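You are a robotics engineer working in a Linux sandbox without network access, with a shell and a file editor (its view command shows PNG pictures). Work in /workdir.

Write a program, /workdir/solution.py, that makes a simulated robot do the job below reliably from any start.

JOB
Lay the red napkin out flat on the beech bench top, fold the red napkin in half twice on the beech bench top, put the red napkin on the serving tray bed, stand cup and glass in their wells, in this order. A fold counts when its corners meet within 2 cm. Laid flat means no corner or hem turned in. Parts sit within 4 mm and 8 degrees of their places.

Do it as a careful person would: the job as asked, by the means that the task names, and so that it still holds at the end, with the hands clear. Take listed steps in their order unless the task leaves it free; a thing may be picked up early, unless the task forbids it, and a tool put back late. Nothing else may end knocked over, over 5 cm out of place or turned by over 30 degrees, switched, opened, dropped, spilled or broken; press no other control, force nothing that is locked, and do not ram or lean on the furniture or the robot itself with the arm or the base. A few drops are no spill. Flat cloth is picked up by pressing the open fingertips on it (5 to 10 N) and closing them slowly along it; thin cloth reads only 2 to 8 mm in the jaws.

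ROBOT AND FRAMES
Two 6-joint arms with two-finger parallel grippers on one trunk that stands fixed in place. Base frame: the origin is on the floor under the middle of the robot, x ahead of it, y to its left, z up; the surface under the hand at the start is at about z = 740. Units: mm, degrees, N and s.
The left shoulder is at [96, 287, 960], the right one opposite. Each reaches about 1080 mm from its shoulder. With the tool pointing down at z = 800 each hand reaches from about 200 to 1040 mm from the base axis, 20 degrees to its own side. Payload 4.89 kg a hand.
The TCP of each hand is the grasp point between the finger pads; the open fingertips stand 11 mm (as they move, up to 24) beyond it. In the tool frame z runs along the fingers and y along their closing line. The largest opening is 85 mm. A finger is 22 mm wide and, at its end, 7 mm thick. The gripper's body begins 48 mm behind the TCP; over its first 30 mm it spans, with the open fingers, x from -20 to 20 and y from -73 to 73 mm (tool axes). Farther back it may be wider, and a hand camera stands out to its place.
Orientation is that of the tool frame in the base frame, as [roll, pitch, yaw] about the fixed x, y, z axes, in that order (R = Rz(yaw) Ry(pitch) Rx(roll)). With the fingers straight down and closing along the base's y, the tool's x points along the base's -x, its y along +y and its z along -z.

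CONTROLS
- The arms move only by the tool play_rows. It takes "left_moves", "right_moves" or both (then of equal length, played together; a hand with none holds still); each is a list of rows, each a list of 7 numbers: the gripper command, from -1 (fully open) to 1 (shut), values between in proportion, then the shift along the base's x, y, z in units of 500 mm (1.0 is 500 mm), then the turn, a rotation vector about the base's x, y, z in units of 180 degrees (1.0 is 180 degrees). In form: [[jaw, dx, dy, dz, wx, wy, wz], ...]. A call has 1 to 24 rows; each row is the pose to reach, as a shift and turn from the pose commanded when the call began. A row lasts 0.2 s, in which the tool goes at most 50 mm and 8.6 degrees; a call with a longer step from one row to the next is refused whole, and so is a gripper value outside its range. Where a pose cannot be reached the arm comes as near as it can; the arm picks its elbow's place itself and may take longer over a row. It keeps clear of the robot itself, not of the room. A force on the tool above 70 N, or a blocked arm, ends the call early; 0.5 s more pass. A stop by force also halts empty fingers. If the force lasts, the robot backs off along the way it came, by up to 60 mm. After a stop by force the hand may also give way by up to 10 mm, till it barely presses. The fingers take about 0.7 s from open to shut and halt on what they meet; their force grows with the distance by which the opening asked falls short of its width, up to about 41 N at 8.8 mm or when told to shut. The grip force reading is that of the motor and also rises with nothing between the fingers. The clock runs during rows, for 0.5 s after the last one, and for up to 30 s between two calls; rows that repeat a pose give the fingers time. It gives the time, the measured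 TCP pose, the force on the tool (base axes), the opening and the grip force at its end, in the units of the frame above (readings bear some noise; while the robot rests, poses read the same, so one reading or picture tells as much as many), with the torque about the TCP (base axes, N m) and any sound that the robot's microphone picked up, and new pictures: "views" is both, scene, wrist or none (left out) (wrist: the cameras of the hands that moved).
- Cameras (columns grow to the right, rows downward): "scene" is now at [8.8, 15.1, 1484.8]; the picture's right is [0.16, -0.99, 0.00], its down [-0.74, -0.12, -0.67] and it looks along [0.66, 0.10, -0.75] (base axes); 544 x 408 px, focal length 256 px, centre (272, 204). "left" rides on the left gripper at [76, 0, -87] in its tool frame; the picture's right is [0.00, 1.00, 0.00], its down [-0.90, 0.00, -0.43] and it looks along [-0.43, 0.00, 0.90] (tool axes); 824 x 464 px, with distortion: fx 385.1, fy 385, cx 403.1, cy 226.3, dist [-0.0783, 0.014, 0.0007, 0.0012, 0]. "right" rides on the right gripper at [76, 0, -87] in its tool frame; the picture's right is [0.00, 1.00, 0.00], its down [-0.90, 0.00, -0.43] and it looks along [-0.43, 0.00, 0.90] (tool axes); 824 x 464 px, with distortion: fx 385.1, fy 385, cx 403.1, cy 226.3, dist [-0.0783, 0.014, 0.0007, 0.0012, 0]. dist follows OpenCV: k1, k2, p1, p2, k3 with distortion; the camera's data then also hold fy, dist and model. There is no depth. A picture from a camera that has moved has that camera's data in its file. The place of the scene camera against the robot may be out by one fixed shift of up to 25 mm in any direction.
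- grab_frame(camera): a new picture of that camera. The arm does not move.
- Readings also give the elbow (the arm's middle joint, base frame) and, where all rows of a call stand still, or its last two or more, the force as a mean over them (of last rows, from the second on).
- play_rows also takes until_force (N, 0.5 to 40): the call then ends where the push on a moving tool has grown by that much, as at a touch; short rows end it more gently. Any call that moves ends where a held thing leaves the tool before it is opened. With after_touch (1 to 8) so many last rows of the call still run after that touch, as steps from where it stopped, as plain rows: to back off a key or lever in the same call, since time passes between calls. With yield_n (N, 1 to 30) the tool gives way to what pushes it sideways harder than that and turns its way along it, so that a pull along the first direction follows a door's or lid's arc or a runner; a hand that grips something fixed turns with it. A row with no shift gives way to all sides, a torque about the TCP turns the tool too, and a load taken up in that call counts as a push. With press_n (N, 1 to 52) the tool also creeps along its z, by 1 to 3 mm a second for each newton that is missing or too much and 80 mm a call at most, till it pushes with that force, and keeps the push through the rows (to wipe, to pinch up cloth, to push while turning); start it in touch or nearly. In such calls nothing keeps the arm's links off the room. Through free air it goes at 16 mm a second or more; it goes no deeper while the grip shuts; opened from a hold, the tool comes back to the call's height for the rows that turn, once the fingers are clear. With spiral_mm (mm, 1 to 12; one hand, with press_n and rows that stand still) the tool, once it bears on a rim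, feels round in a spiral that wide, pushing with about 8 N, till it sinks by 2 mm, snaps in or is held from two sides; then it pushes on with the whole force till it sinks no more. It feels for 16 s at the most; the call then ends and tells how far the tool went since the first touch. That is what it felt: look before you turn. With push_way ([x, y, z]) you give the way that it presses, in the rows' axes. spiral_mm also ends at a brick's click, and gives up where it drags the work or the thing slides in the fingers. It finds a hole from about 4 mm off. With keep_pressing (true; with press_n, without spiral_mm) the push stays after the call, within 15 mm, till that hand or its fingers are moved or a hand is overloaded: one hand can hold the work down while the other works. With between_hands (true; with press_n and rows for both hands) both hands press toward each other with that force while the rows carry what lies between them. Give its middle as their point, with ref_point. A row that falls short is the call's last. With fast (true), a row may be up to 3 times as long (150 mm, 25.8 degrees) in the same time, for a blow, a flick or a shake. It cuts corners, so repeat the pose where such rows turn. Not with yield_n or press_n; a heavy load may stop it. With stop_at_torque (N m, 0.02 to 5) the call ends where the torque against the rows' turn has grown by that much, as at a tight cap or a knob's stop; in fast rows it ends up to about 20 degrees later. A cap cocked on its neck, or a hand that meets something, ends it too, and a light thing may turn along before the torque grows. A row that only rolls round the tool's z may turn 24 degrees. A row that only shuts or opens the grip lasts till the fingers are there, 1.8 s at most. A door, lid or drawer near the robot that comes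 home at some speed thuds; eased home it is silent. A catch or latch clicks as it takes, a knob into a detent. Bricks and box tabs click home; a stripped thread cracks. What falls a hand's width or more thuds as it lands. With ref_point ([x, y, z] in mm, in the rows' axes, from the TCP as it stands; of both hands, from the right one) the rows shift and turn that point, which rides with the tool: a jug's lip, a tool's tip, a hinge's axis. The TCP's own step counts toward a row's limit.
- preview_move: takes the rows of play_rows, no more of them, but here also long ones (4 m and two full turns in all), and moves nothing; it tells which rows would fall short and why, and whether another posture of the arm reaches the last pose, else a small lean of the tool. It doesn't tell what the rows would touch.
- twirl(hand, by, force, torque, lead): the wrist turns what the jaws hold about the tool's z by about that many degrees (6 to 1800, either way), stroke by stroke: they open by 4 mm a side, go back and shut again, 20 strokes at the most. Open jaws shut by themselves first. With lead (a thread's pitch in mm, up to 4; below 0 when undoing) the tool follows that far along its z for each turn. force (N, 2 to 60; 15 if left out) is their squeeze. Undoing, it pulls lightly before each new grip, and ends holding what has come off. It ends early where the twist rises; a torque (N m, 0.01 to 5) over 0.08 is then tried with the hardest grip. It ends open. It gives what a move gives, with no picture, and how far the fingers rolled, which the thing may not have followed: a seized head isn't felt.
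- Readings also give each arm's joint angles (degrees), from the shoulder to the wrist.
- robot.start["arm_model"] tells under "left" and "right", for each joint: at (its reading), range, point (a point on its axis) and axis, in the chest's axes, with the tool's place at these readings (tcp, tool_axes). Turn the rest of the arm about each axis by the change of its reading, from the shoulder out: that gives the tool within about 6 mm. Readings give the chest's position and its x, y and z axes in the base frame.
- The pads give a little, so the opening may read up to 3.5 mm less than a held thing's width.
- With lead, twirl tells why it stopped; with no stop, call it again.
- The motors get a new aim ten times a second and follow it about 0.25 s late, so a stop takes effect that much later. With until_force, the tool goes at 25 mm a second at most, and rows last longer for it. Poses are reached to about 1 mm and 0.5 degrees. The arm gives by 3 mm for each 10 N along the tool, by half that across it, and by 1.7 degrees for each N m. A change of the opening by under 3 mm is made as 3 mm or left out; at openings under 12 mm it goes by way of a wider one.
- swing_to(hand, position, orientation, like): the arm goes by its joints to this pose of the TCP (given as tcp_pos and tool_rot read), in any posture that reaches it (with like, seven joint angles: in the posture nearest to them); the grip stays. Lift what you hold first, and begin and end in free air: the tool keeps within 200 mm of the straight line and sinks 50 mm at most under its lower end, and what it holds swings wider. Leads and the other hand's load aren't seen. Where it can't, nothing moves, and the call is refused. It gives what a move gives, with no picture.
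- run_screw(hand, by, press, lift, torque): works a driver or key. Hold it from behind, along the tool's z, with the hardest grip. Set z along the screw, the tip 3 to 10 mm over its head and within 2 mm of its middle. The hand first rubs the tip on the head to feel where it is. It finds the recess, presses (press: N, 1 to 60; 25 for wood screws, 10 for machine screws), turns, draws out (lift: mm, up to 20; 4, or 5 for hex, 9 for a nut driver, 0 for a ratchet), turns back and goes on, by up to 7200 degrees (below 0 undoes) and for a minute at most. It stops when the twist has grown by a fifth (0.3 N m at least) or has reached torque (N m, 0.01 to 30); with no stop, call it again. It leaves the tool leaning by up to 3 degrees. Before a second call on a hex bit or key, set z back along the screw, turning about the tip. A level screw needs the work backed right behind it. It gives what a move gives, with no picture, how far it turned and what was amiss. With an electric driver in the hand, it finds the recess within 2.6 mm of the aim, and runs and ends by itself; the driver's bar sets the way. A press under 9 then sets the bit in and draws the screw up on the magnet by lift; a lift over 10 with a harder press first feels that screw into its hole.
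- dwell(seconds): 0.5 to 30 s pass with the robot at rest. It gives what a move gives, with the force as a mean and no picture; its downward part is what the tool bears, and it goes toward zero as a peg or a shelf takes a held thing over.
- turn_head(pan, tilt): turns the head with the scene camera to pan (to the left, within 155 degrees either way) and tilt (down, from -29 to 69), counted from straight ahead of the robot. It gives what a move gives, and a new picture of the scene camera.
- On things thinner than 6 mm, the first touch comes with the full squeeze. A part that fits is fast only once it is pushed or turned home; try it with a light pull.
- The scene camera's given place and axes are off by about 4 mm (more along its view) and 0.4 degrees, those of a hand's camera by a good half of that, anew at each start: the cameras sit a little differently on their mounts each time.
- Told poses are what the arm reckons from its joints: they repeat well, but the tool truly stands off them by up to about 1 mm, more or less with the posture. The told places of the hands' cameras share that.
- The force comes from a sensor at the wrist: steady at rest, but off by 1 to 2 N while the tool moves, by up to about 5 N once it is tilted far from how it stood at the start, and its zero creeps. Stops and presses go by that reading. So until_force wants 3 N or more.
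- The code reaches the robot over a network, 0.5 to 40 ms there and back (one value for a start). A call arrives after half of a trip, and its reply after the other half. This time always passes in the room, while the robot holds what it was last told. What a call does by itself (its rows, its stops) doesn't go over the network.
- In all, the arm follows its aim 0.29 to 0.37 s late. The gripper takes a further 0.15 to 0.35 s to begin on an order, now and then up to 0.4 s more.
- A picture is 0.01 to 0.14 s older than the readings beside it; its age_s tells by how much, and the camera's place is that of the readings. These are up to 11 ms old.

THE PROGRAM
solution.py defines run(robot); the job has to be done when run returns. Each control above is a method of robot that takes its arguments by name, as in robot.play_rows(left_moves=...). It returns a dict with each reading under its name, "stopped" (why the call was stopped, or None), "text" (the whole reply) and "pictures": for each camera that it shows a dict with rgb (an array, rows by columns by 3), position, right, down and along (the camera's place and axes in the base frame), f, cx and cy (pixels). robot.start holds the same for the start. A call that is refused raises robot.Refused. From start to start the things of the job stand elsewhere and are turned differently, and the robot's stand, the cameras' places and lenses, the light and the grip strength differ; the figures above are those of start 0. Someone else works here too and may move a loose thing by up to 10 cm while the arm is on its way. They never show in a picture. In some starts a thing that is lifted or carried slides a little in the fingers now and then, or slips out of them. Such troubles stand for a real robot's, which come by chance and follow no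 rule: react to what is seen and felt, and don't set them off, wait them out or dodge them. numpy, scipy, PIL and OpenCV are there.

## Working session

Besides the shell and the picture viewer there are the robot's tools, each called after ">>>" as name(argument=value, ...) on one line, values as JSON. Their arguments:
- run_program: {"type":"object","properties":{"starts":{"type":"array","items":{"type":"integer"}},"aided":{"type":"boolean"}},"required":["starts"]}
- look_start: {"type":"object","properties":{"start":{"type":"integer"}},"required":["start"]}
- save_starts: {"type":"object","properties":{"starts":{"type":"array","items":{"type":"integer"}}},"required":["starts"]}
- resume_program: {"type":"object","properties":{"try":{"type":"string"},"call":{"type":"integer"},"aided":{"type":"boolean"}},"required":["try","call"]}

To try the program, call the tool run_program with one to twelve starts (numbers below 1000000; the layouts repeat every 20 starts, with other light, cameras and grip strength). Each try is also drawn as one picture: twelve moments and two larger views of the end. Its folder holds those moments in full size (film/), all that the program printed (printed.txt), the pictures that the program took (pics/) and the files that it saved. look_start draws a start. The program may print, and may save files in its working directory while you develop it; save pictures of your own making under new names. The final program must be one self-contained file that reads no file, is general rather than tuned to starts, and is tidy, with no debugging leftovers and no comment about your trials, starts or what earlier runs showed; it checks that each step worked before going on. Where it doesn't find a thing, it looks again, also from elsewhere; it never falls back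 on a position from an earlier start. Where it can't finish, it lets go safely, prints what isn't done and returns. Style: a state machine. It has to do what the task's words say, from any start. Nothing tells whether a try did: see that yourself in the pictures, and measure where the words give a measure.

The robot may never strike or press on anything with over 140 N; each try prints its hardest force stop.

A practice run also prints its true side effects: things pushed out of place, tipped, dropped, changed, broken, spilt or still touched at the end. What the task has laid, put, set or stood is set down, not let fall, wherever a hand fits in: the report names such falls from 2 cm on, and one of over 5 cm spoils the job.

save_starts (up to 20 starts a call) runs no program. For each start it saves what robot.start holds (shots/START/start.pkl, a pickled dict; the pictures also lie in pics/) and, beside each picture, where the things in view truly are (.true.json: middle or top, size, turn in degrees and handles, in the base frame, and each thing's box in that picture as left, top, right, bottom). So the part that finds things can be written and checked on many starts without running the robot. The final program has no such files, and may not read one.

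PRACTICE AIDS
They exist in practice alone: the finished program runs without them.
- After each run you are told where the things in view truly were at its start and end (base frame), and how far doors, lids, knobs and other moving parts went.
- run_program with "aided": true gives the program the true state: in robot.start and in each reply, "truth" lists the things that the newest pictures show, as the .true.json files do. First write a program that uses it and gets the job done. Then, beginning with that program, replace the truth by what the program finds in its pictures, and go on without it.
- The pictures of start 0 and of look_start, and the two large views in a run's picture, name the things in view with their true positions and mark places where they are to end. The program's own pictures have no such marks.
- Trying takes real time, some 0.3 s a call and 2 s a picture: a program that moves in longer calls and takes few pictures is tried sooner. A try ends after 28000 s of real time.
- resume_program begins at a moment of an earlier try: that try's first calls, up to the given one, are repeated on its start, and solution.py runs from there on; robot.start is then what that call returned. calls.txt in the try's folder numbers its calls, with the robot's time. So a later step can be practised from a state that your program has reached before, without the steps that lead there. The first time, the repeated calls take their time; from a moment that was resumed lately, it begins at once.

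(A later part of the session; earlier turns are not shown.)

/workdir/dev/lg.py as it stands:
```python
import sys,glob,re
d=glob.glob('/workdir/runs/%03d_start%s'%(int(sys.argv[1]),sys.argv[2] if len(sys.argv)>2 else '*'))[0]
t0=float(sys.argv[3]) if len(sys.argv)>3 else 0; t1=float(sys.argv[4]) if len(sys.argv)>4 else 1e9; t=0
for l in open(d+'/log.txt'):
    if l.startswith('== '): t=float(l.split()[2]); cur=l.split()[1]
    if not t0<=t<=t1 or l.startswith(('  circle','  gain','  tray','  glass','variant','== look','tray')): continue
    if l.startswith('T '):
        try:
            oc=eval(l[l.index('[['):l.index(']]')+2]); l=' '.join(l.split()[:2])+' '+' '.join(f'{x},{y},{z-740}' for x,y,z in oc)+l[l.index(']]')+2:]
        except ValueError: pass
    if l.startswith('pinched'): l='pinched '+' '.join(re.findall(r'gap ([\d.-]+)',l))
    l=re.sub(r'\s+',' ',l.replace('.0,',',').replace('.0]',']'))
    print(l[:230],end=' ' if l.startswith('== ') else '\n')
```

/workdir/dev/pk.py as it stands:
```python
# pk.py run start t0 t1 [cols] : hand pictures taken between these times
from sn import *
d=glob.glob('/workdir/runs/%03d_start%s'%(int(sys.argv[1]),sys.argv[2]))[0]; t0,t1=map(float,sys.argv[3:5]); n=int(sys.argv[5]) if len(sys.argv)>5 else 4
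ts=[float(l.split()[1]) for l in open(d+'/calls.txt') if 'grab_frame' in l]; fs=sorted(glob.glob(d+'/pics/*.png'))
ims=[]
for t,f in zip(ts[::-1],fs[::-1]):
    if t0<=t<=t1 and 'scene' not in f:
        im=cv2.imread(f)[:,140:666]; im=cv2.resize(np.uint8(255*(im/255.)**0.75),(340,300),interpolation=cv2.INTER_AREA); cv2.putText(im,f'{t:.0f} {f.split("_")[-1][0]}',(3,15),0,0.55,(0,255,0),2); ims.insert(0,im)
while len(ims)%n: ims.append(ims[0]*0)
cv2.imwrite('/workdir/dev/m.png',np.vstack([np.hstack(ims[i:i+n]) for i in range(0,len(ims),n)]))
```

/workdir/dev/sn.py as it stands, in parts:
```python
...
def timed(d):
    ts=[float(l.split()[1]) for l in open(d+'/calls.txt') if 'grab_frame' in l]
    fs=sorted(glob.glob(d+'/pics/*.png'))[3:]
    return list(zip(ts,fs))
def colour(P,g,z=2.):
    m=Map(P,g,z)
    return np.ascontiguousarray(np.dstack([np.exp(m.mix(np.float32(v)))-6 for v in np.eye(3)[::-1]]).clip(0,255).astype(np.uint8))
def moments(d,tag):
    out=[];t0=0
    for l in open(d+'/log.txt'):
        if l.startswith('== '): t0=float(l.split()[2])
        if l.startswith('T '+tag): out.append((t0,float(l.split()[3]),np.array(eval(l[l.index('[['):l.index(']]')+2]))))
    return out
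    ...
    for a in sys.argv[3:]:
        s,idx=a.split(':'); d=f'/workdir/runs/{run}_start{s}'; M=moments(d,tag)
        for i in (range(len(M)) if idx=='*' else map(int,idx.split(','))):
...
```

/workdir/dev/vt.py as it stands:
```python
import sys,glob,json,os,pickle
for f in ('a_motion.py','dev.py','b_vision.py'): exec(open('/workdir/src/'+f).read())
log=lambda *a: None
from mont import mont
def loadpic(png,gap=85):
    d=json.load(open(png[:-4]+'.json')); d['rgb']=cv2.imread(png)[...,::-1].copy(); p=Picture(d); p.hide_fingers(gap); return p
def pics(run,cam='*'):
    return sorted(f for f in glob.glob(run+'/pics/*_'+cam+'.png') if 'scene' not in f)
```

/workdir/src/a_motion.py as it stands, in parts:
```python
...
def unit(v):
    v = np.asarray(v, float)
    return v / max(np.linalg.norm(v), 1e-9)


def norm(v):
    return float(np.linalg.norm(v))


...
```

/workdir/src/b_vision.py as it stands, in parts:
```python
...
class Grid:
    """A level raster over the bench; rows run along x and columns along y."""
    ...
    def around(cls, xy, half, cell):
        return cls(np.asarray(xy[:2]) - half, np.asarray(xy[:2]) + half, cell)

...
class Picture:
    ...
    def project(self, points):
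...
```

View /workdir/dev/m1.png

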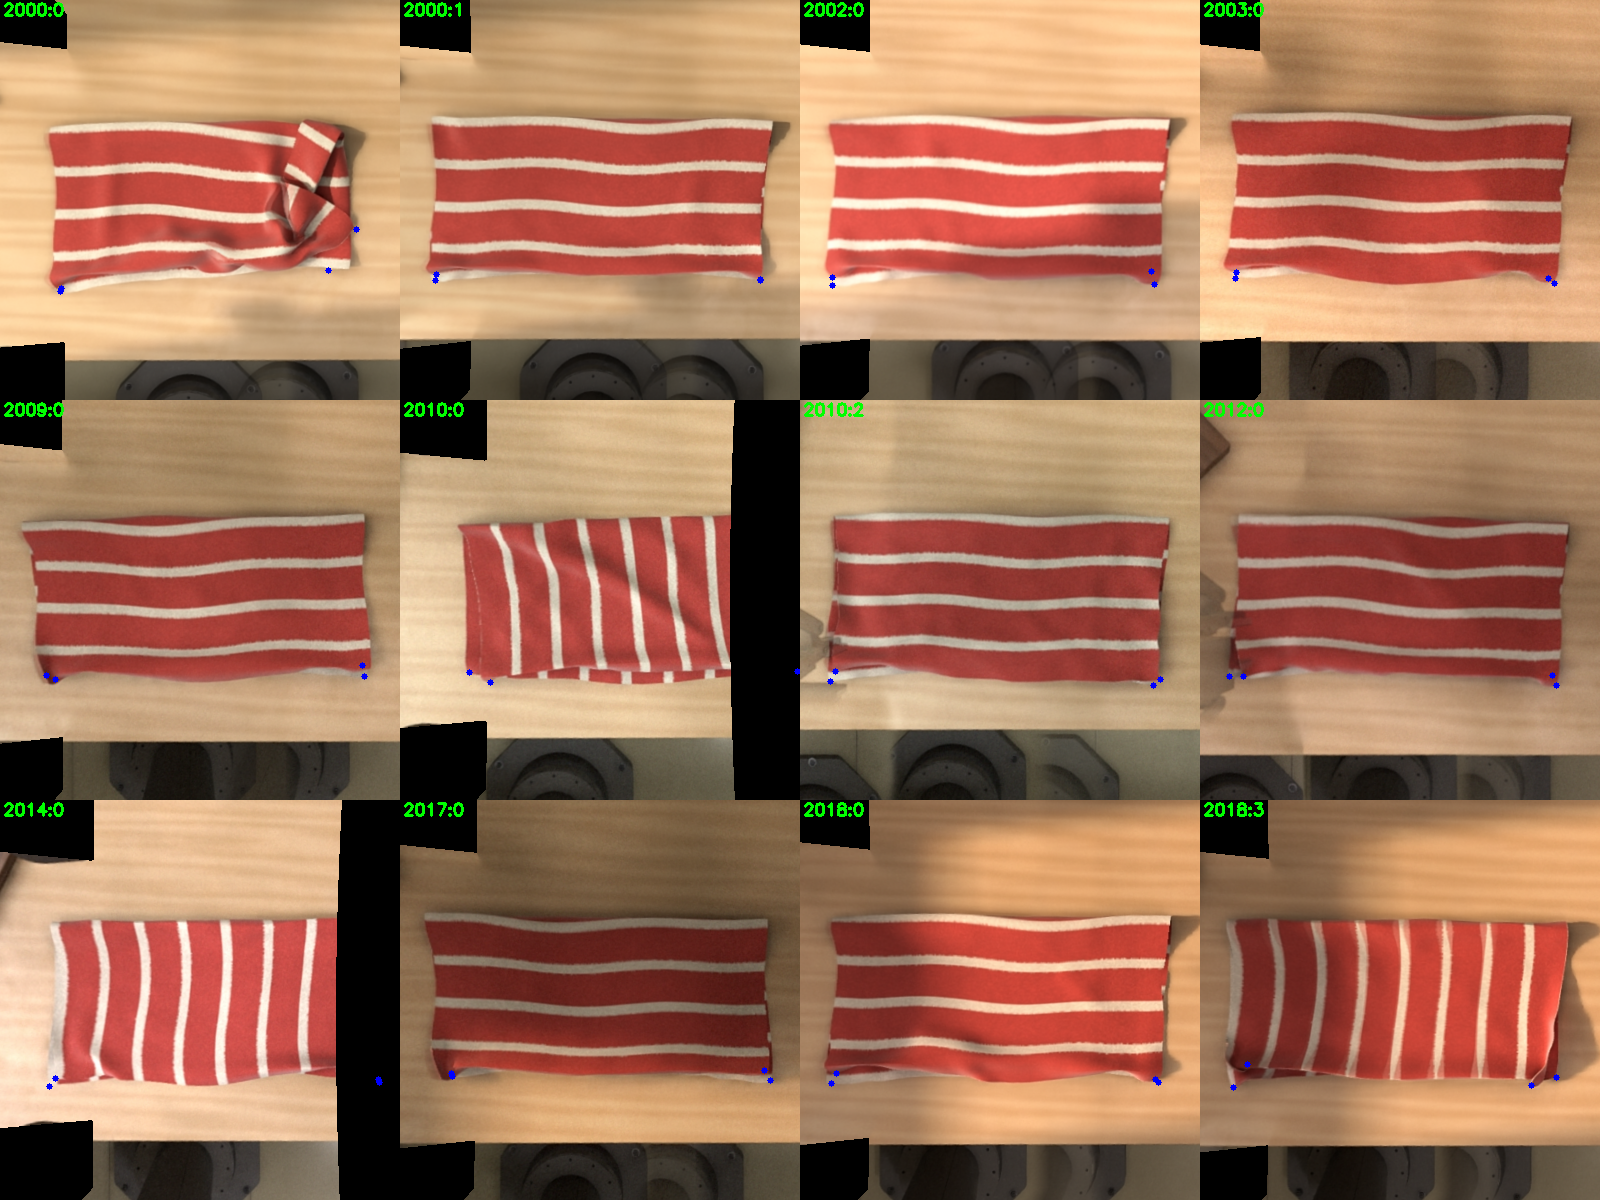

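View /workdir/dev/m.png

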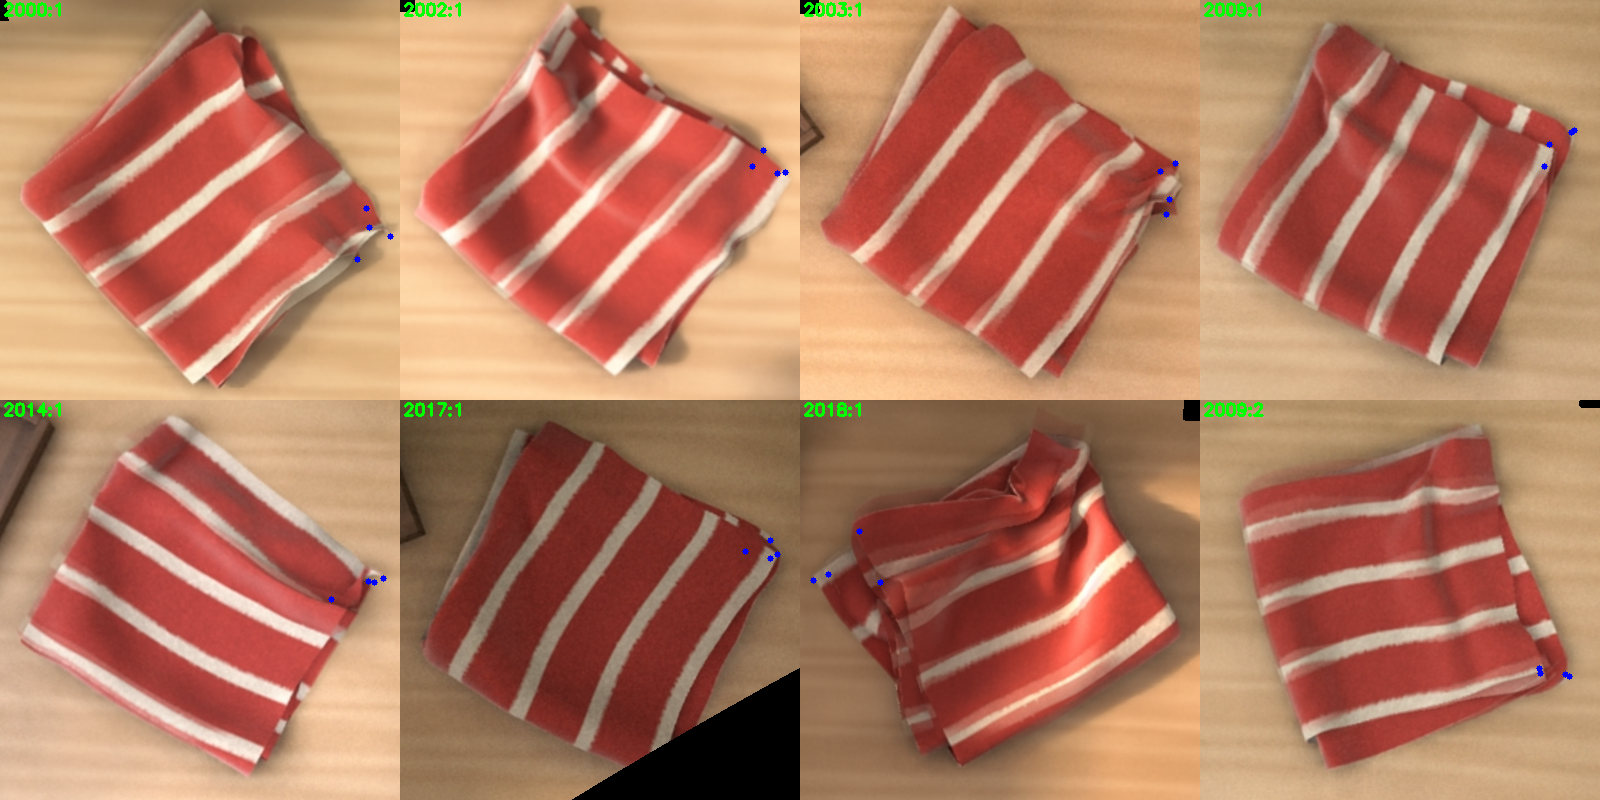

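```bash
cd /workdir/dev; cat > cz.py <<'E'
# cz.py run tag start:idx ... : zoomed top-down views round the true corners (clusters)
from sn import *
run,tag=sys.argv[1:3]; ims=[]; half=float(os.environ.get('HALF',55)); px=int(os.environ.get('PX',260))
for a in sys.argv[3:]:
    s,idx=a.split(':'); d=f'/workdir/runs/{run}_start{s}'; M=moments(d,tag)
    for i in (range(len(M)) if idx=='*' else map(int,idx.split(','))):
        t0,t1,oc=M[i]
        P=[loadpic(f) for t,f in timed(d) if t0<t<=t1+0.05 and 'scene' not in f][-1:]
        done=[]
        for c in oc[np.argsort(-oc[:,1])]:
            if any(np.linalg.norm(c-e)<70 for e in done): continue
            done.append(c); c=c[:2]+20*unit(oc[:,:2].mean(0)+[90,0]-c[:2])
            g=Grid.around(c,half,2*half/px); im=colour(P,g); im=np.uint8(255*(im/255.)**0.8)
            for q in oc: cv2.circle(im,tuple(((q[:2]-g.low)/g.cell)[::-1].astype(int).tolist()),2,(255,0,0),-1)
            im=np.ascontiguousarray(im[::-1,::-1][:px,:px]); cv2.putText(im,f'{s}:{i} z'+','.join(str(int(q[2]-740)) for q in oc if np.linalg.norm(q[:2]-c)<80),(3,15),0,0.5,(0,255,0),2); ims.append(im)
n=int(os.environ.get('COLS',6))
while len(ims)%n: ims.append(ims[0]*0)
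cv2.imwrite('m.png',np.vstack([np.hstack(ims[i:i+n]) for i in range(0,len(ims),n)]))
E
python3 cz.py 098 FOLD1 2000:1 2001:0 2002:0 2003:0 2008:0 2009:0 2010:2 2011:0 2012:0 2017:0 2018:0,3
```

```text
(no output)
```

View /workdir/dev/m.png

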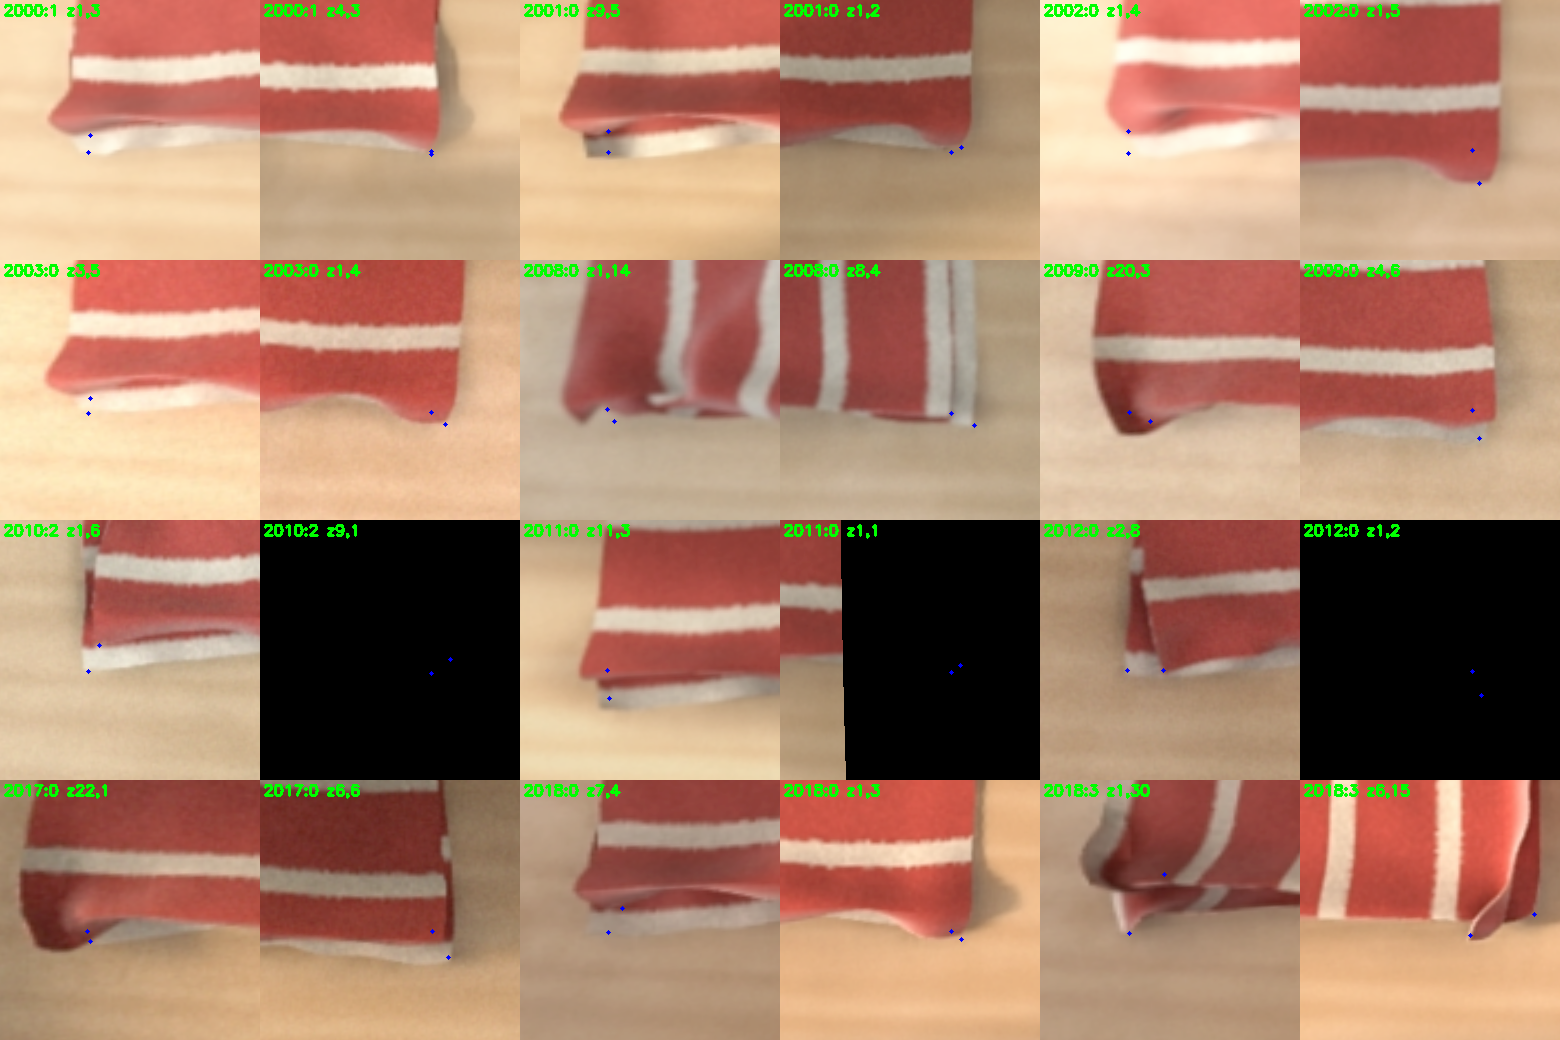

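```bash
cd /workdir/dev; sed -i 's/if t0<t<=t1+0.05 and .scene. not in f\]\[-1:\]/if t0<t<=t1+0.05 and "scene" not in f]/; s/+\[90,0\]-c/+[90*(tag=="FOLD1"),0]-c/' cz.py; HALF=65 PX=195 COLS=8 python3 cz.py 098 inspected 2000:3 2001:2 2002:3 2003:3 2009:6 2017:3 2018:2 2012:2 2008:5 2011:2
```

```text
(no output)
```

View /workdir/dev/m.png

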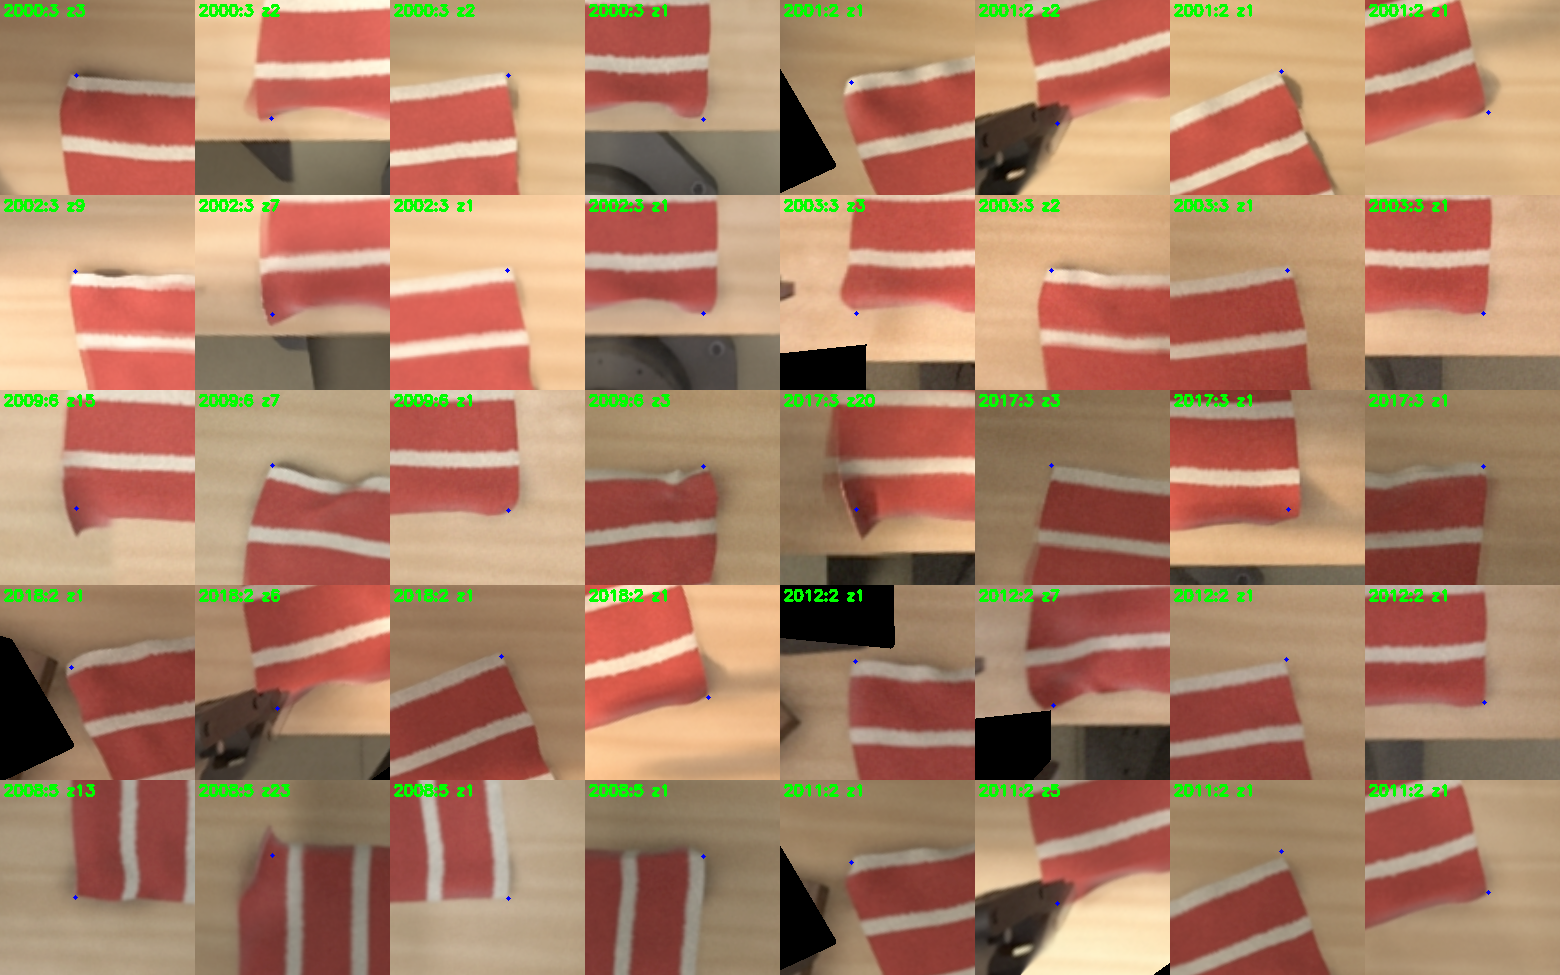

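```bash
cd /workdir/dev; cat > pq.py <<'E'
# pq.py run tag start... : hand pictures just after a truth tag, with the true corners drawn in
from sn import *
run,tag=sys.argv[1:3]; ims=[]; n=int(os.environ.get('COLS',3)); W=int(os.environ.get('W',520)); b,a=map(float,os.environ.get('WIN','0,0.7').split(','))
for s in sys.argv[3:]:
    d=f'/workdir/runs/{run}_start{s}'; t0,t1,oc=moments(d,tag)[int(os.environ.get('IDX',0))]
    for t,f in timed(d):
        if t1+b<=t<=t1+a and 'scene' not in f and os.environ.get('CAM','') in f.split('_')[-1]:
            im=cv2.imread(f); im=np.uint8(255*(im/255.)**0.75); P=loadpic(f)
            for q in oc:
                uv=P.project(np.array([q],float)); uv=np.ravel(uv[0] if isinstance(uv,tuple) else uv)[:2]
                if np.all(np.abs(uv)<2000): cv2.circle(im,(int(uv[0]),int(uv[1])),4,(255,0,0),-1)
            im=cv2.resize(im,(W,W*464//824),interpolation=cv2.INTER_AREA); cv2.putText(im,f'{s} {t:.0f} {f.split("_")[-1][0]}',(3,15),0,0.55,(0,255,0),2); ims.append(im)
while len(ims)%n: ims.append(ims[0]*0)
cv2.imwrite('m.png',np.vstack([np.hstack(ims[i:i+n]) for i in range(0,len(ims),n)]))
E
cat vt.py; sed -n 1,125p ../src/b_vision.py
```

```text
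import sys,glob,json,os,pickle
for f in ('a_motion.py','dev.py','b_vision.py'): exec(open('/workdir/src/'+f).read())
log=lambda *a: None
from mont import mont
def loadpic(png,gap=85):
    d=json.load(open(png[:-4]+'.json')); d['rgb']=cv2.imread(png)[...,::-1].copy(); p=Picture(d); p.hide_fingers(gap); return p
def pics(run,cam='*'):
    return sorted(f for f in glob.glob(run+'/pics/*_'+cam+'.png') if 'scene' not in f)


# ------------------------------------------------------------------ pictures and maps

# Mixtures of the logarithms of red, green and blue; all but the first ignore the light's strength.
GREY, TAN, WARM, ORANGE, RED = np.float32([[0.3, 0.4, 0.3], [1, -1, 0], [1, 0, -1], [0, 1, -1], [1, -2, 1]])


class Grid:
    """A level raster over the bench; rows run along x and columns along y."""

    def __init__(self, low, high, cell):
        self.low, self.cell = np.asarray(low, float), cell
        self.shape = tuple(np.ceil((np.asarray(high) - self.low) / cell).astype(int))

    @classmethod
    def around(cls, xy, half, cell):
        return cls(np.asarray(xy[:2]) - half, np.asarray(xy[:2]) + half, cell)

    def xy(self, index):
        return self.low + np.asarray(index, float) * self.cell

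    def points(self):
        return self.xy(np.moveaxis(np.indices(self.shape), 0, -1))

    def sample(self, image, xy, outside=0.0):
        index = np.moveaxis((np.asarray(xy) - self.low) / self.cell, -1, 0)
        return ndimage.map_coordinates(image, index.reshape(2, -1), np.float32, order=1,
                                       cval=outside).reshape(index.shape[1:])

    def blur(self, image, mm):
        return cv2.GaussianBlur(image.astype(np.float32), (0, 0), mm / self.cell)

    def spread(self, image, mask, mm):
        """The local mean of the image over the mask, carried on to where the mask is not."""
        shrink = max(1.0, mm / self.cell / 3)
        small = [cv2.resize(np.float32(part), None, fx=1 / shrink, fy=1 / shrink, interpolation=cv2.INTER_AREA)
                 for part in (image * mask, mask)]
        total, share = [ndimage.gaussian_filter(part, mm / self.cell / shrink) + 1e-3 * part.mean()
                        for part in small]
        return cv2.resize(total / (share + 1e-12), self.shape[::-1])

    def peak(self, image):
        return self.xy(np.unravel_index(np.argmax(image), self.shape))

    def morph(self, mask, operation, mm):
        size = 2 * max(1, round(mm / self.cell)) + 1
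        disc = cv2.getStructuringElement(cv2.MORPH_ELLIPSE, (size, size))
        return cv2.morphologyEx(mask.astype(np.uint8), operation, disc) > 0

    def depth(self, mask, border=True):
        """How far each cell of the mask lies from what is not in it."""
        padded = np.pad(mask, 1, constant_values=not border).astype(np.uint8)
        return cv2.distanceTransform(padded, cv2.DIST_L2, 5)[1:-1, 1:-1] * self.cell

    def outline(self, mask):
        contours = cv2.findContours(mask.astype(np.uint8), cv2.RETR_EXTERNAL, cv2.CHAIN_APPROX_NONE)[0]
        return self.xy(max(contours, key=cv2.contourArea)[:, 0, ::-1])

    def area(self, mask):
        return float(mask.sum() * self.cell ** 2)


class Picture:
    """A hand camera's picture, with the parts that show the robot itself marked as hidden."""

    def __init__(self, data, mounting=np.zeros(4)):
        self.rgb = np.asarray(data["rgb"], np.float32)
        self.axes = np.array([data["right"], data["down"], data["along"]], float)
        self.origin = data["position"] + mounting[:2] @ self.axes[:2]
        self.axes = cv2.Rodrigues(np.array([mounting[3], -mounting[2], 0.0]))[0] @ self.axes
        self.focus = np.array([data["f"], data.get("fy", data["f"])])
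        self.centre = np.array([data["cx"], data["cy"]], float)
        self.lens = data.get("dist", [0.0] * 5)
        self.clear = np.ones(self.rgb.shape[:2], np.uint8)

    def project(self, points):
        seen = (points - self.origin) @ self.axes.T
        x, y = np.moveaxis(np.clip(seen[..., :2] / np.maximum(seen[..., 2:], 1.0), -1.6, 1.6), -1, 0)
        k1, k2, p1, p2, k3 = self.lens
        r2 = x * x + y * y
        gain = 1 + r2 * (k1 + r2 * (k2 + r2 * k3))
        bent = np.stack([x * gain + 2 * p1 * x * y + p2 * (r2 + 2 * x * x),
                         y * gain + p1 * (r2 + 2 * y * y) + 2 * p2 * x * y], -1)
        return bent * self.focus + self.centre

    def hide_fingers(self, gap):
        height, width = self.clear.shape
        inner, top = 1.75 * gap - 14, 258 + 0.2 * gap
        for side in (-1, 1):
            shape = [(inner, top), (inner + 65, top), (inner + 140, top + 75), (inner + 340, height),
                     (inner, height)]
            cv2.fillPoly(self.clear, [np.int32([(self.centre[0] + side * u, v) for u, v in shape])], 0)

    def hide_arm(self, arm):
        for centre, radius in zip(*arm.spheres()):
            distance = (centre - self.origin) @ self.axes[2]
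            if distance > 0.6 * norm(centre - self.origin):
                size = self.focus[0] * (radius + 12) * norm(centre - self.origin) / distance ** 2
                cv2.circle(self.clear, tuple(self.project(centre).astype(int).tolist()), int(size), 0, -1)

    def on_plane(self, xy, height):
        """The colours at these points of a level plane, and a weight that is 0 where they are unseen."""
        points = np.dstack([xy, np.full(xy.shape[:2], BENCH_Z + height)])
        pixels = self.project(points).astype(np.float32)
        colours = cv2.remap(self.rgb, pixels, None, cv2.INTER_LINEAR, borderMode=cv2.BORDER_REPLICATE)
        room = cv2.distanceTransform(np.pad(self.clear, 1), cv2.DIST_L2, 3)[1:-1, 1:-1]
        room = np.clip(cv2.remap(room, pixels, None, cv2.INTER_LINEAR) - 2, 0, 30) / 30
        return colours, room * (300 / np.linalg.norm(points - self.origin, axis=-1)) ** 3


class Map:
    """Pictures laid onto one level plane, as logarithms of their colours."""

    def __init__(self, pictures, grid, height):
        views = [picture.on_plane(grid.points(), height) for picture in pictures]
        self.views = [(np.log(colours + 6), weight ** 3) for colours, weight in views if weight.any()]
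        self.total = sum((weight for _, weight in self.views), np.zeros(grid.shape))
        self.grid, self.seen = grid, self.total > 0

    def blend(self, feature):
        """A feature, worked out for each picture alone and averaged in favour of the nearest."""
        parts = (feature(logs, weight > 0) * weight for logs, weight in self.views)
        return sum(parts, np.zeros(self.grid.shape)) / np.where(self.seen, self.total, 1.0)
```

```bash
cd /workdir/dev; COLS=4 W=400 WIN=-0.1,0.7 python3 pq.py 098 near 2000 2002 2003 2009 2010 2014 2017 2018; sed -n '/^class Cloth/,$p' ../src/b_vision.py
```

```text
class Cloth:
    """The napkin's outline: what is red, with the white stripes that adjoin it."""

    def __init__(self, pictures, bench, grid, height=2.0):
        self.grid = grid
        view = Map(pictures, grid, height)
        self.on_bench = bench.depth(grid.points()) > 3
        self.seen = view.seen & self.on_bench
        self.red = view.mix(RED) > 0.45
        mask = grid.morph(view.blend(self.likeness) > 0.5, cv2.MORPH_CLOSE, 2) & self.seen
        mask = grid.morph(ndimage.binary_fill_holes(mask), cv2.MORPH_OPEN, 1)
        labels, count = ndimage.label(mask)
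        reds = ndimage.sum(self.red, labels, range(1, count + 1))
        if not count or reds.max() * grid.cell ** 2 < 1500:
            raise Setback("the napkin is not in view")
        self.mask = labels == 1 + np.argmax(reds)
        self.area, self.outline = grid.area(self.mask), grid.outline(self.mask)
        self.centre = grid.points()[self.mask].mean(0)

    def likeness(self, logs, seen):
        """0 on the ground and 1 on the cloth."""
        grid, seen = self.grid, seen & self.on_bench
        red = grid.morph((logs @ RED > 0.45) & seen, cv2.MORPH_OPEN, 3)
        if not red.any():
            return np.zeros(grid.shape)
        away = grid.depth(~red, border=False)
        ground = seen & (away > 18)
        ground &= ~grid.morph(logs @ ORANGE > np.median(logs[ground] @ ORANGE) + 0.25, cv2.MORPH_DILATE, 5)
        base = grid.spread(logs @ RED, ground, 25)
        reddish = (logs @ RED - base) / np.maximum(grid.spread(logs @ RED, red, 15) - base, 0.5)
        pale = (grid.spread(logs @ WARM, ground, 25) - logs @ WARM) / 0.36
        bright = (logs[..., 2] - grid.spread(logs[..., 2], red, 15)) / 0.8
        on_dark = grid.spread(logs[..., 1], ground, 25) < grid.spread(logs[..., 1], red, 15) + 0.35
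        white = np.where(on_dark, bright - 0.15, np.minimum(pale, bright))
        return (np.clip(1.25 * reddish - 0.125, 0, 1) + np.clip(1.25 * white - 0.125, 0, 1)) * (away < 20)

    def unseen_edge(self):
        """The points of the outline beyond which the napkin may go on out of view."""
        blind = self.grid.morph(self.on_bench & ~self.seen, cv2.MORPH_DILATE, 5)
        return self.outline[self.grid.sample(np.float32(blind), self.outline, outside=1.0) > 0.5]

    def outward(self, xy, radius=40.0):
        """The direction in which the cloth ends at this point of its outline."""
        points = self.grid.points()[self.mask]
        return unit(xy - points[np.linalg.norm(points - xy, axis=1) < radius].mean(0))

    def border(self, xy, inward):
        """Where the line through xy in this direction first meets the cloth, as the mean over a finger's width."""
        line = xy + np.arange(-250, 250, 0.5)[:, None] * inward
        lines = line + np.arange(-10, 11, 2.5)[:, None, None] * left_of(inward)
        inside = self.grid.sample(np.float32(self.mask), lines) > 0.5
        firsts = inside.argmax(1)[inside.any(1)]
        return line[int(np.median(firsts))] if len(firsts) else xy

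    def corner(self, near, first, second):
        """The corner near this point from which the cloth spreads in these two directions."""
        side = self.border(near + 45 * first, second)
        end = self.border(side + 25 * second, first)
        return end + second * ((self.border(end + 22 * first, second) - end) @ second)

    def flap(self):
        """The tips to either side of the outline's deepest notch, the nearer one first; None without a notch."""
        hull = cv2.convexHull(np.float32(self.outline))
        depths = [cv2.pointPolygonTest(hull, point.tolist(), True) for point in self.outline]
        notch, tips = self.outline[np.argmax(depths)], cv2.approxPolyDP(hull, 9, True)[:, 0].astype(float)
        ends = min(zip(tips, np.roll(tips, 1, 0)), key=lambda e: abs((notch - e[0]) @ left_of(unit(e[1] - e[0]))))
        return sorted(ends, key=lambda tip: norm(tip - notch)) if max(depths) > 15 else None

    def has_moved_in(self, picture):
        """Whether this picture's red matches the napkin's clearly better some way off than in place."""
        view = Map([picture], self.grid, 2.0)
        seen = view.seen & self.on_bench
        now = np.float32(np.where(view.mix(RED) > 0.45, 1, -1) * seen)
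        reach = int(110 / self.grid.cell)
        before = np.pad(np.float32(np.where(self.red & self.mask, 1, -1)), reach, constant_values=-1)
        agreement = cv2.matchTemplate(before, now, cv2.TM_CCORR) * self.grid.cell ** 2 / 2
        near = int(6 / self.grid.cell)
        in_place = agreement[reach - near:reach + near + 1, reach - near:reach + near + 1].max()
        log('  gain', round(agreement.max() - in_place), 'wrong', round(self.grid.area(seen) / 2 - in_place))  #dev
        return agreement.max() - in_place > 1500


class Quad:
    """An outline taken as four sides; side k runs anticlockwise from corner k to the next."""

    def __init__(self, cloth):
        outline = cloth.outline
        if cv2.contourArea(np.float32(outline), oriented=True) < 0:
            outline = outline[::-1]
        yaw = cv2.minAreaRect(np.float32(outline))[2]
        ends = [np.argmax(outline @ heading(yaw + 45 + 90 * k)) for k in range(4)]
        self.tips = outline[ends]
        self.edges = [outline[(a + np.arange((b - a) % len(outline) + 1)) % len(outline)]
                      for a, b in zip(ends, np.roll(ends, -1))]
        self.corners = np.array([self.meeting(k) for k in range(4)])
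        self.bluntness = cdist(self.corners, outline).min(1)
        self.sides = np.linalg.norm(np.roll(self.corners, -1, 0) - self.corners, axis=1)
        self.diagonals = np.linalg.norm(self.corners[:2] - self.corners[2:], axis=1)
        middles = [edge[len(edge) // 7:len(edge) - len(edge) // 7] for edge in self.edges]
        self.dents = np.array([((edge - self.corners[k]) @ left_of(self.along(k))).max()
                               for k, edge in enumerate(middles)])
        self.area, self.centre = cloth.area, self.corners.mean(0)

    def meeting(self, k):
        """Where the sides would meet if they ran on straight to this corner."""
        normals, offsets = [], []
        for edge in (self.edges[k - 1], self.edges[k]):
            distance = np.linalg.norm(edge - self.tips[k], axis=1)
            points = edge[(distance > 12) & (distance < 70)]
            if len(points) < 10:
                return self.tips[k]
            line = cv2.fitLine(np.float32(points), cv2.DIST_FAIR, 0, 0.01, 0.01).ravel()
            normals.append(left_of(line[:2]))
            offsets.append(normals[-1] @ line[2:])
        return np.linalg.solve(normals, offsets) if abs(np.linalg.det(normals)) > 0.4 else self.tips[k]

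    def corner(self, k):
        return self.corners[k % 4]

    def along(self, k):
        return unit(self.corner(k + 1) - self.corner(k))

    def on_side(self, k, share=0.5):
        """The outline's point across from this share of the way along a side."""
        aim = self.corner(k) + share * (self.corner(k + 1) - self.corner(k))
        edge, inward = self.edges[k % 4] - aim, left_of(self.along(k))
        near = np.argsort(np.abs(edge @ self.along(k)))[:15]
        return aim + inward * np.median(edge[near] @ inward)
```

View /workdir/dev/m.png

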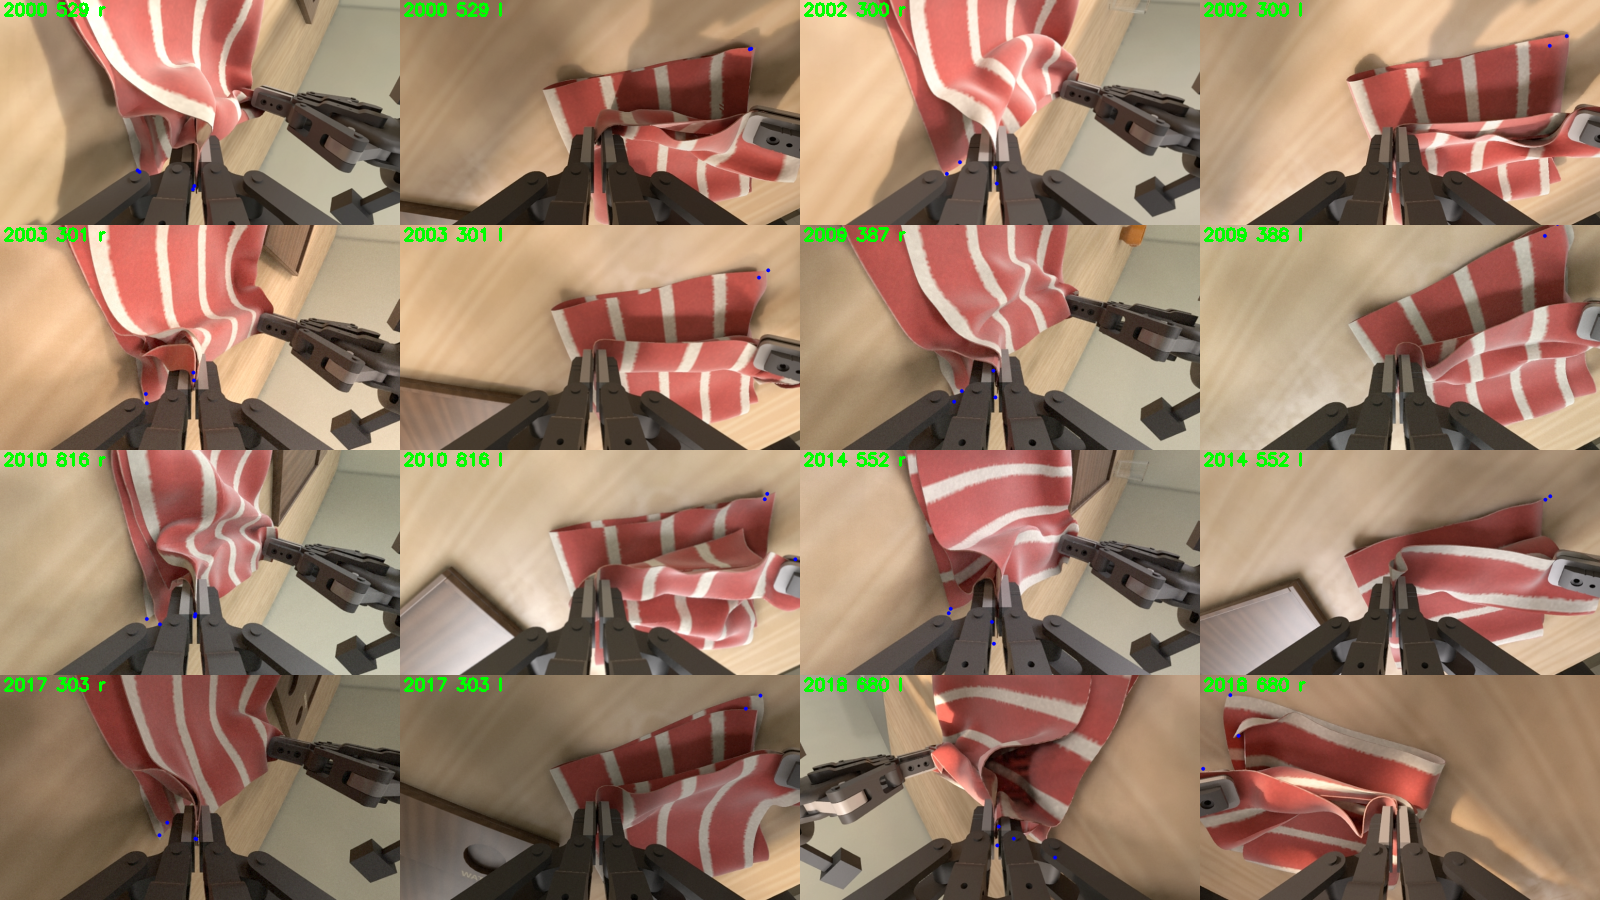

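```bash
cd /workdir/runs; for r in $(seq 73 97); do d=$(ls -d 0${r}_* | head -1); n=$(ls -d 0${r}_* | wc -l); echo "$r n=$n $(grep -h '^T ' $d/log.txt | awk '{print $2}' | uniq | tr '\n' ' ' | cut -c1-150)"; done; cd ../dev; python3 lg.py 98 2001 270 300 | cut -c1-200; grep -n . ../runs/098_start2001/calls.txt | sed -n '160,172p' | cut -c1-200; python3 lg.py 98 2009 95 135 | cut -c1-200;
```

```text
73 n=1 
74 n=1 
75 n=1 
76 n=1 
77 n=1 
78 n=1 
79 n=1 
80 n=1 
81 n=1 
82 n=1 
83 n=1 
84 n=1 pinch1 hang 
85 n=1 
86 n=1 
87 n=1 
88 n=1 
89 n=1 
90 n=1 
91 n=1 
92 n=1 
93 n=1 
94 n=1 
95 n=1 
96 n=1 
97 n=1 inspected hang drawn FOLD1 corner both near down FOLD2 SERVED FOLD2 
== check_first_fold 281.9  fold1 lengths [354. 360.4] widths [180.9 180.9] share 0.487 blunt [11.3 0.4 3.2 0.8] dents [ 8.8 -3.2 5.8 8.5] corners [[242, -95], [310, -263], [554, 73], [628, -93]] overh
T FOLD1 546,63,8 551,53,4 246,-102,-4 252,-98,-17 open 0.51 top 757.0 pairs [ 11.9 14.9 342.6] 
== take_corner 289.4  SETBACK a hand fell short of its aim 
160:160 313.2 s grab_frame
161:161 313.2 s grab_frame
162:162 315.1 s play_rows
163:163 315.1 s grab_frame
164:164 315.2 s grab_frame
165:165 318.6 s play_rows
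166:166 318.6 s grab_frame
167:167 320.5 s play_rows
168:168 320.5 s grab_frame
169:169 320.8 s grab_frame
170:170 326.6 s play_rows
171:171 328.7 s play_rows
172:172 328.7 s grab_frame
== clear_workplace 105.1  == inspect 105.1  quad share 0.367 sides [272.3 238.9 245.2 84.1] diag [289. 300.6] blunt [2.6 6.7 0.4 1.6] dents [ 4.1 -10.9 6.8 2.1] corners [[871, -162], [599, -140], [669
T inspected 676,-117,1 771,-291,18 730,-193,15 845,-234,9 open 0.36 top 780.0 pairs [ 93.8 94.3 205.7] 
== open_heap 108.1  heap ends [ 673.5 -119.3] [ 870. -164.3] [604. -4.] 0.0 77.10125100957258 
SETBACK stopped: stopped in row 9 (left hand): the force on the tool passed its limit at 70 N (the readings are from after the stop); the commanded pose is now the measured one 
== recover 121.2  == survey 124.8  layout [ 334. -394.] [1126. 798.] [590. 518.] 202 [844. 416.] [394. 296.] [ 726. -222.5] [604. -4.] 
== prepare 134.2  == clear_workplace 134.2  == inspect 134.2  quad share 0.35 sides [247. 230.1 244. 83. ] diag [268.5 294.1] blunt [4.4 4.9 2.4 2.1] dents [ -2.7 -11.3 6.5 7.9] corners [[857, -163], 
T inspected 678,-120,2 770,-281,19 729,-175,12 844,-230,8 open 0.35 top 778.0 pairs [ 75.7 90.5 199.2] 
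```

```bash
cd /workdir/runs; ls 090_*; head -c 600 090_*/printed.txt; echo; for r in $(seq 73 96); do echo "$r: $(cat 0${r}_*/log.txt | grep -o '^ *[A-Za-z0-9]* [a-z0-9]*' | awk '{print $1}' | sort | uniq -c | sort -rn | head -6 | awk '{printf "%s ",$2}')"; done; cd ../dev; COLS=4 python3 pk.py 98 2009 108 125 4; grep -n . ../runs/098_start2009/calls.txt | awk '$2>106 && $2<125' | head -20
```

```text
calls.txt
crops.png
f2.png
film
film.png
log.txt
pics
printed.txt
solution.py

73: R variant clear 
74: R variant clear 
75: R variant clear 
76: R variant clear 
77: variant clear SETBACK 
78: variant clear SETBACK R 
79: R variant clear 
80: R variant clear 
81: R variant clear 
82: R variant clear 
83: R variant clear 
84: R T variant pinched SETBACK Q 
85: R variant Q 
86: R variant Q 
87: R variant Q 
88: R variant Q 
89: R variant SETBACK Q NO 
90: R variant Q 
91: R variant SETBACK Q 
92: R variant pinched Q 
93: R variant pinched SETBACK Q 
94: R variant pinched Q 
95: R variant pinched Q 
96: R variant pinched Q 
58:58 108.1 s play_rows
59:59 108.2 s grab_frame
60:60 108.2 s grab_frame
61:61 114.6 s play_rows
62:62 115.9 s play_rows
63:63 116.0 s grab_frame
64:64 117.4 s play_rows
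65:65 121.2 s play_rows
66:66 123.3 s play_rows
67:67 124.8 s play_rows
```

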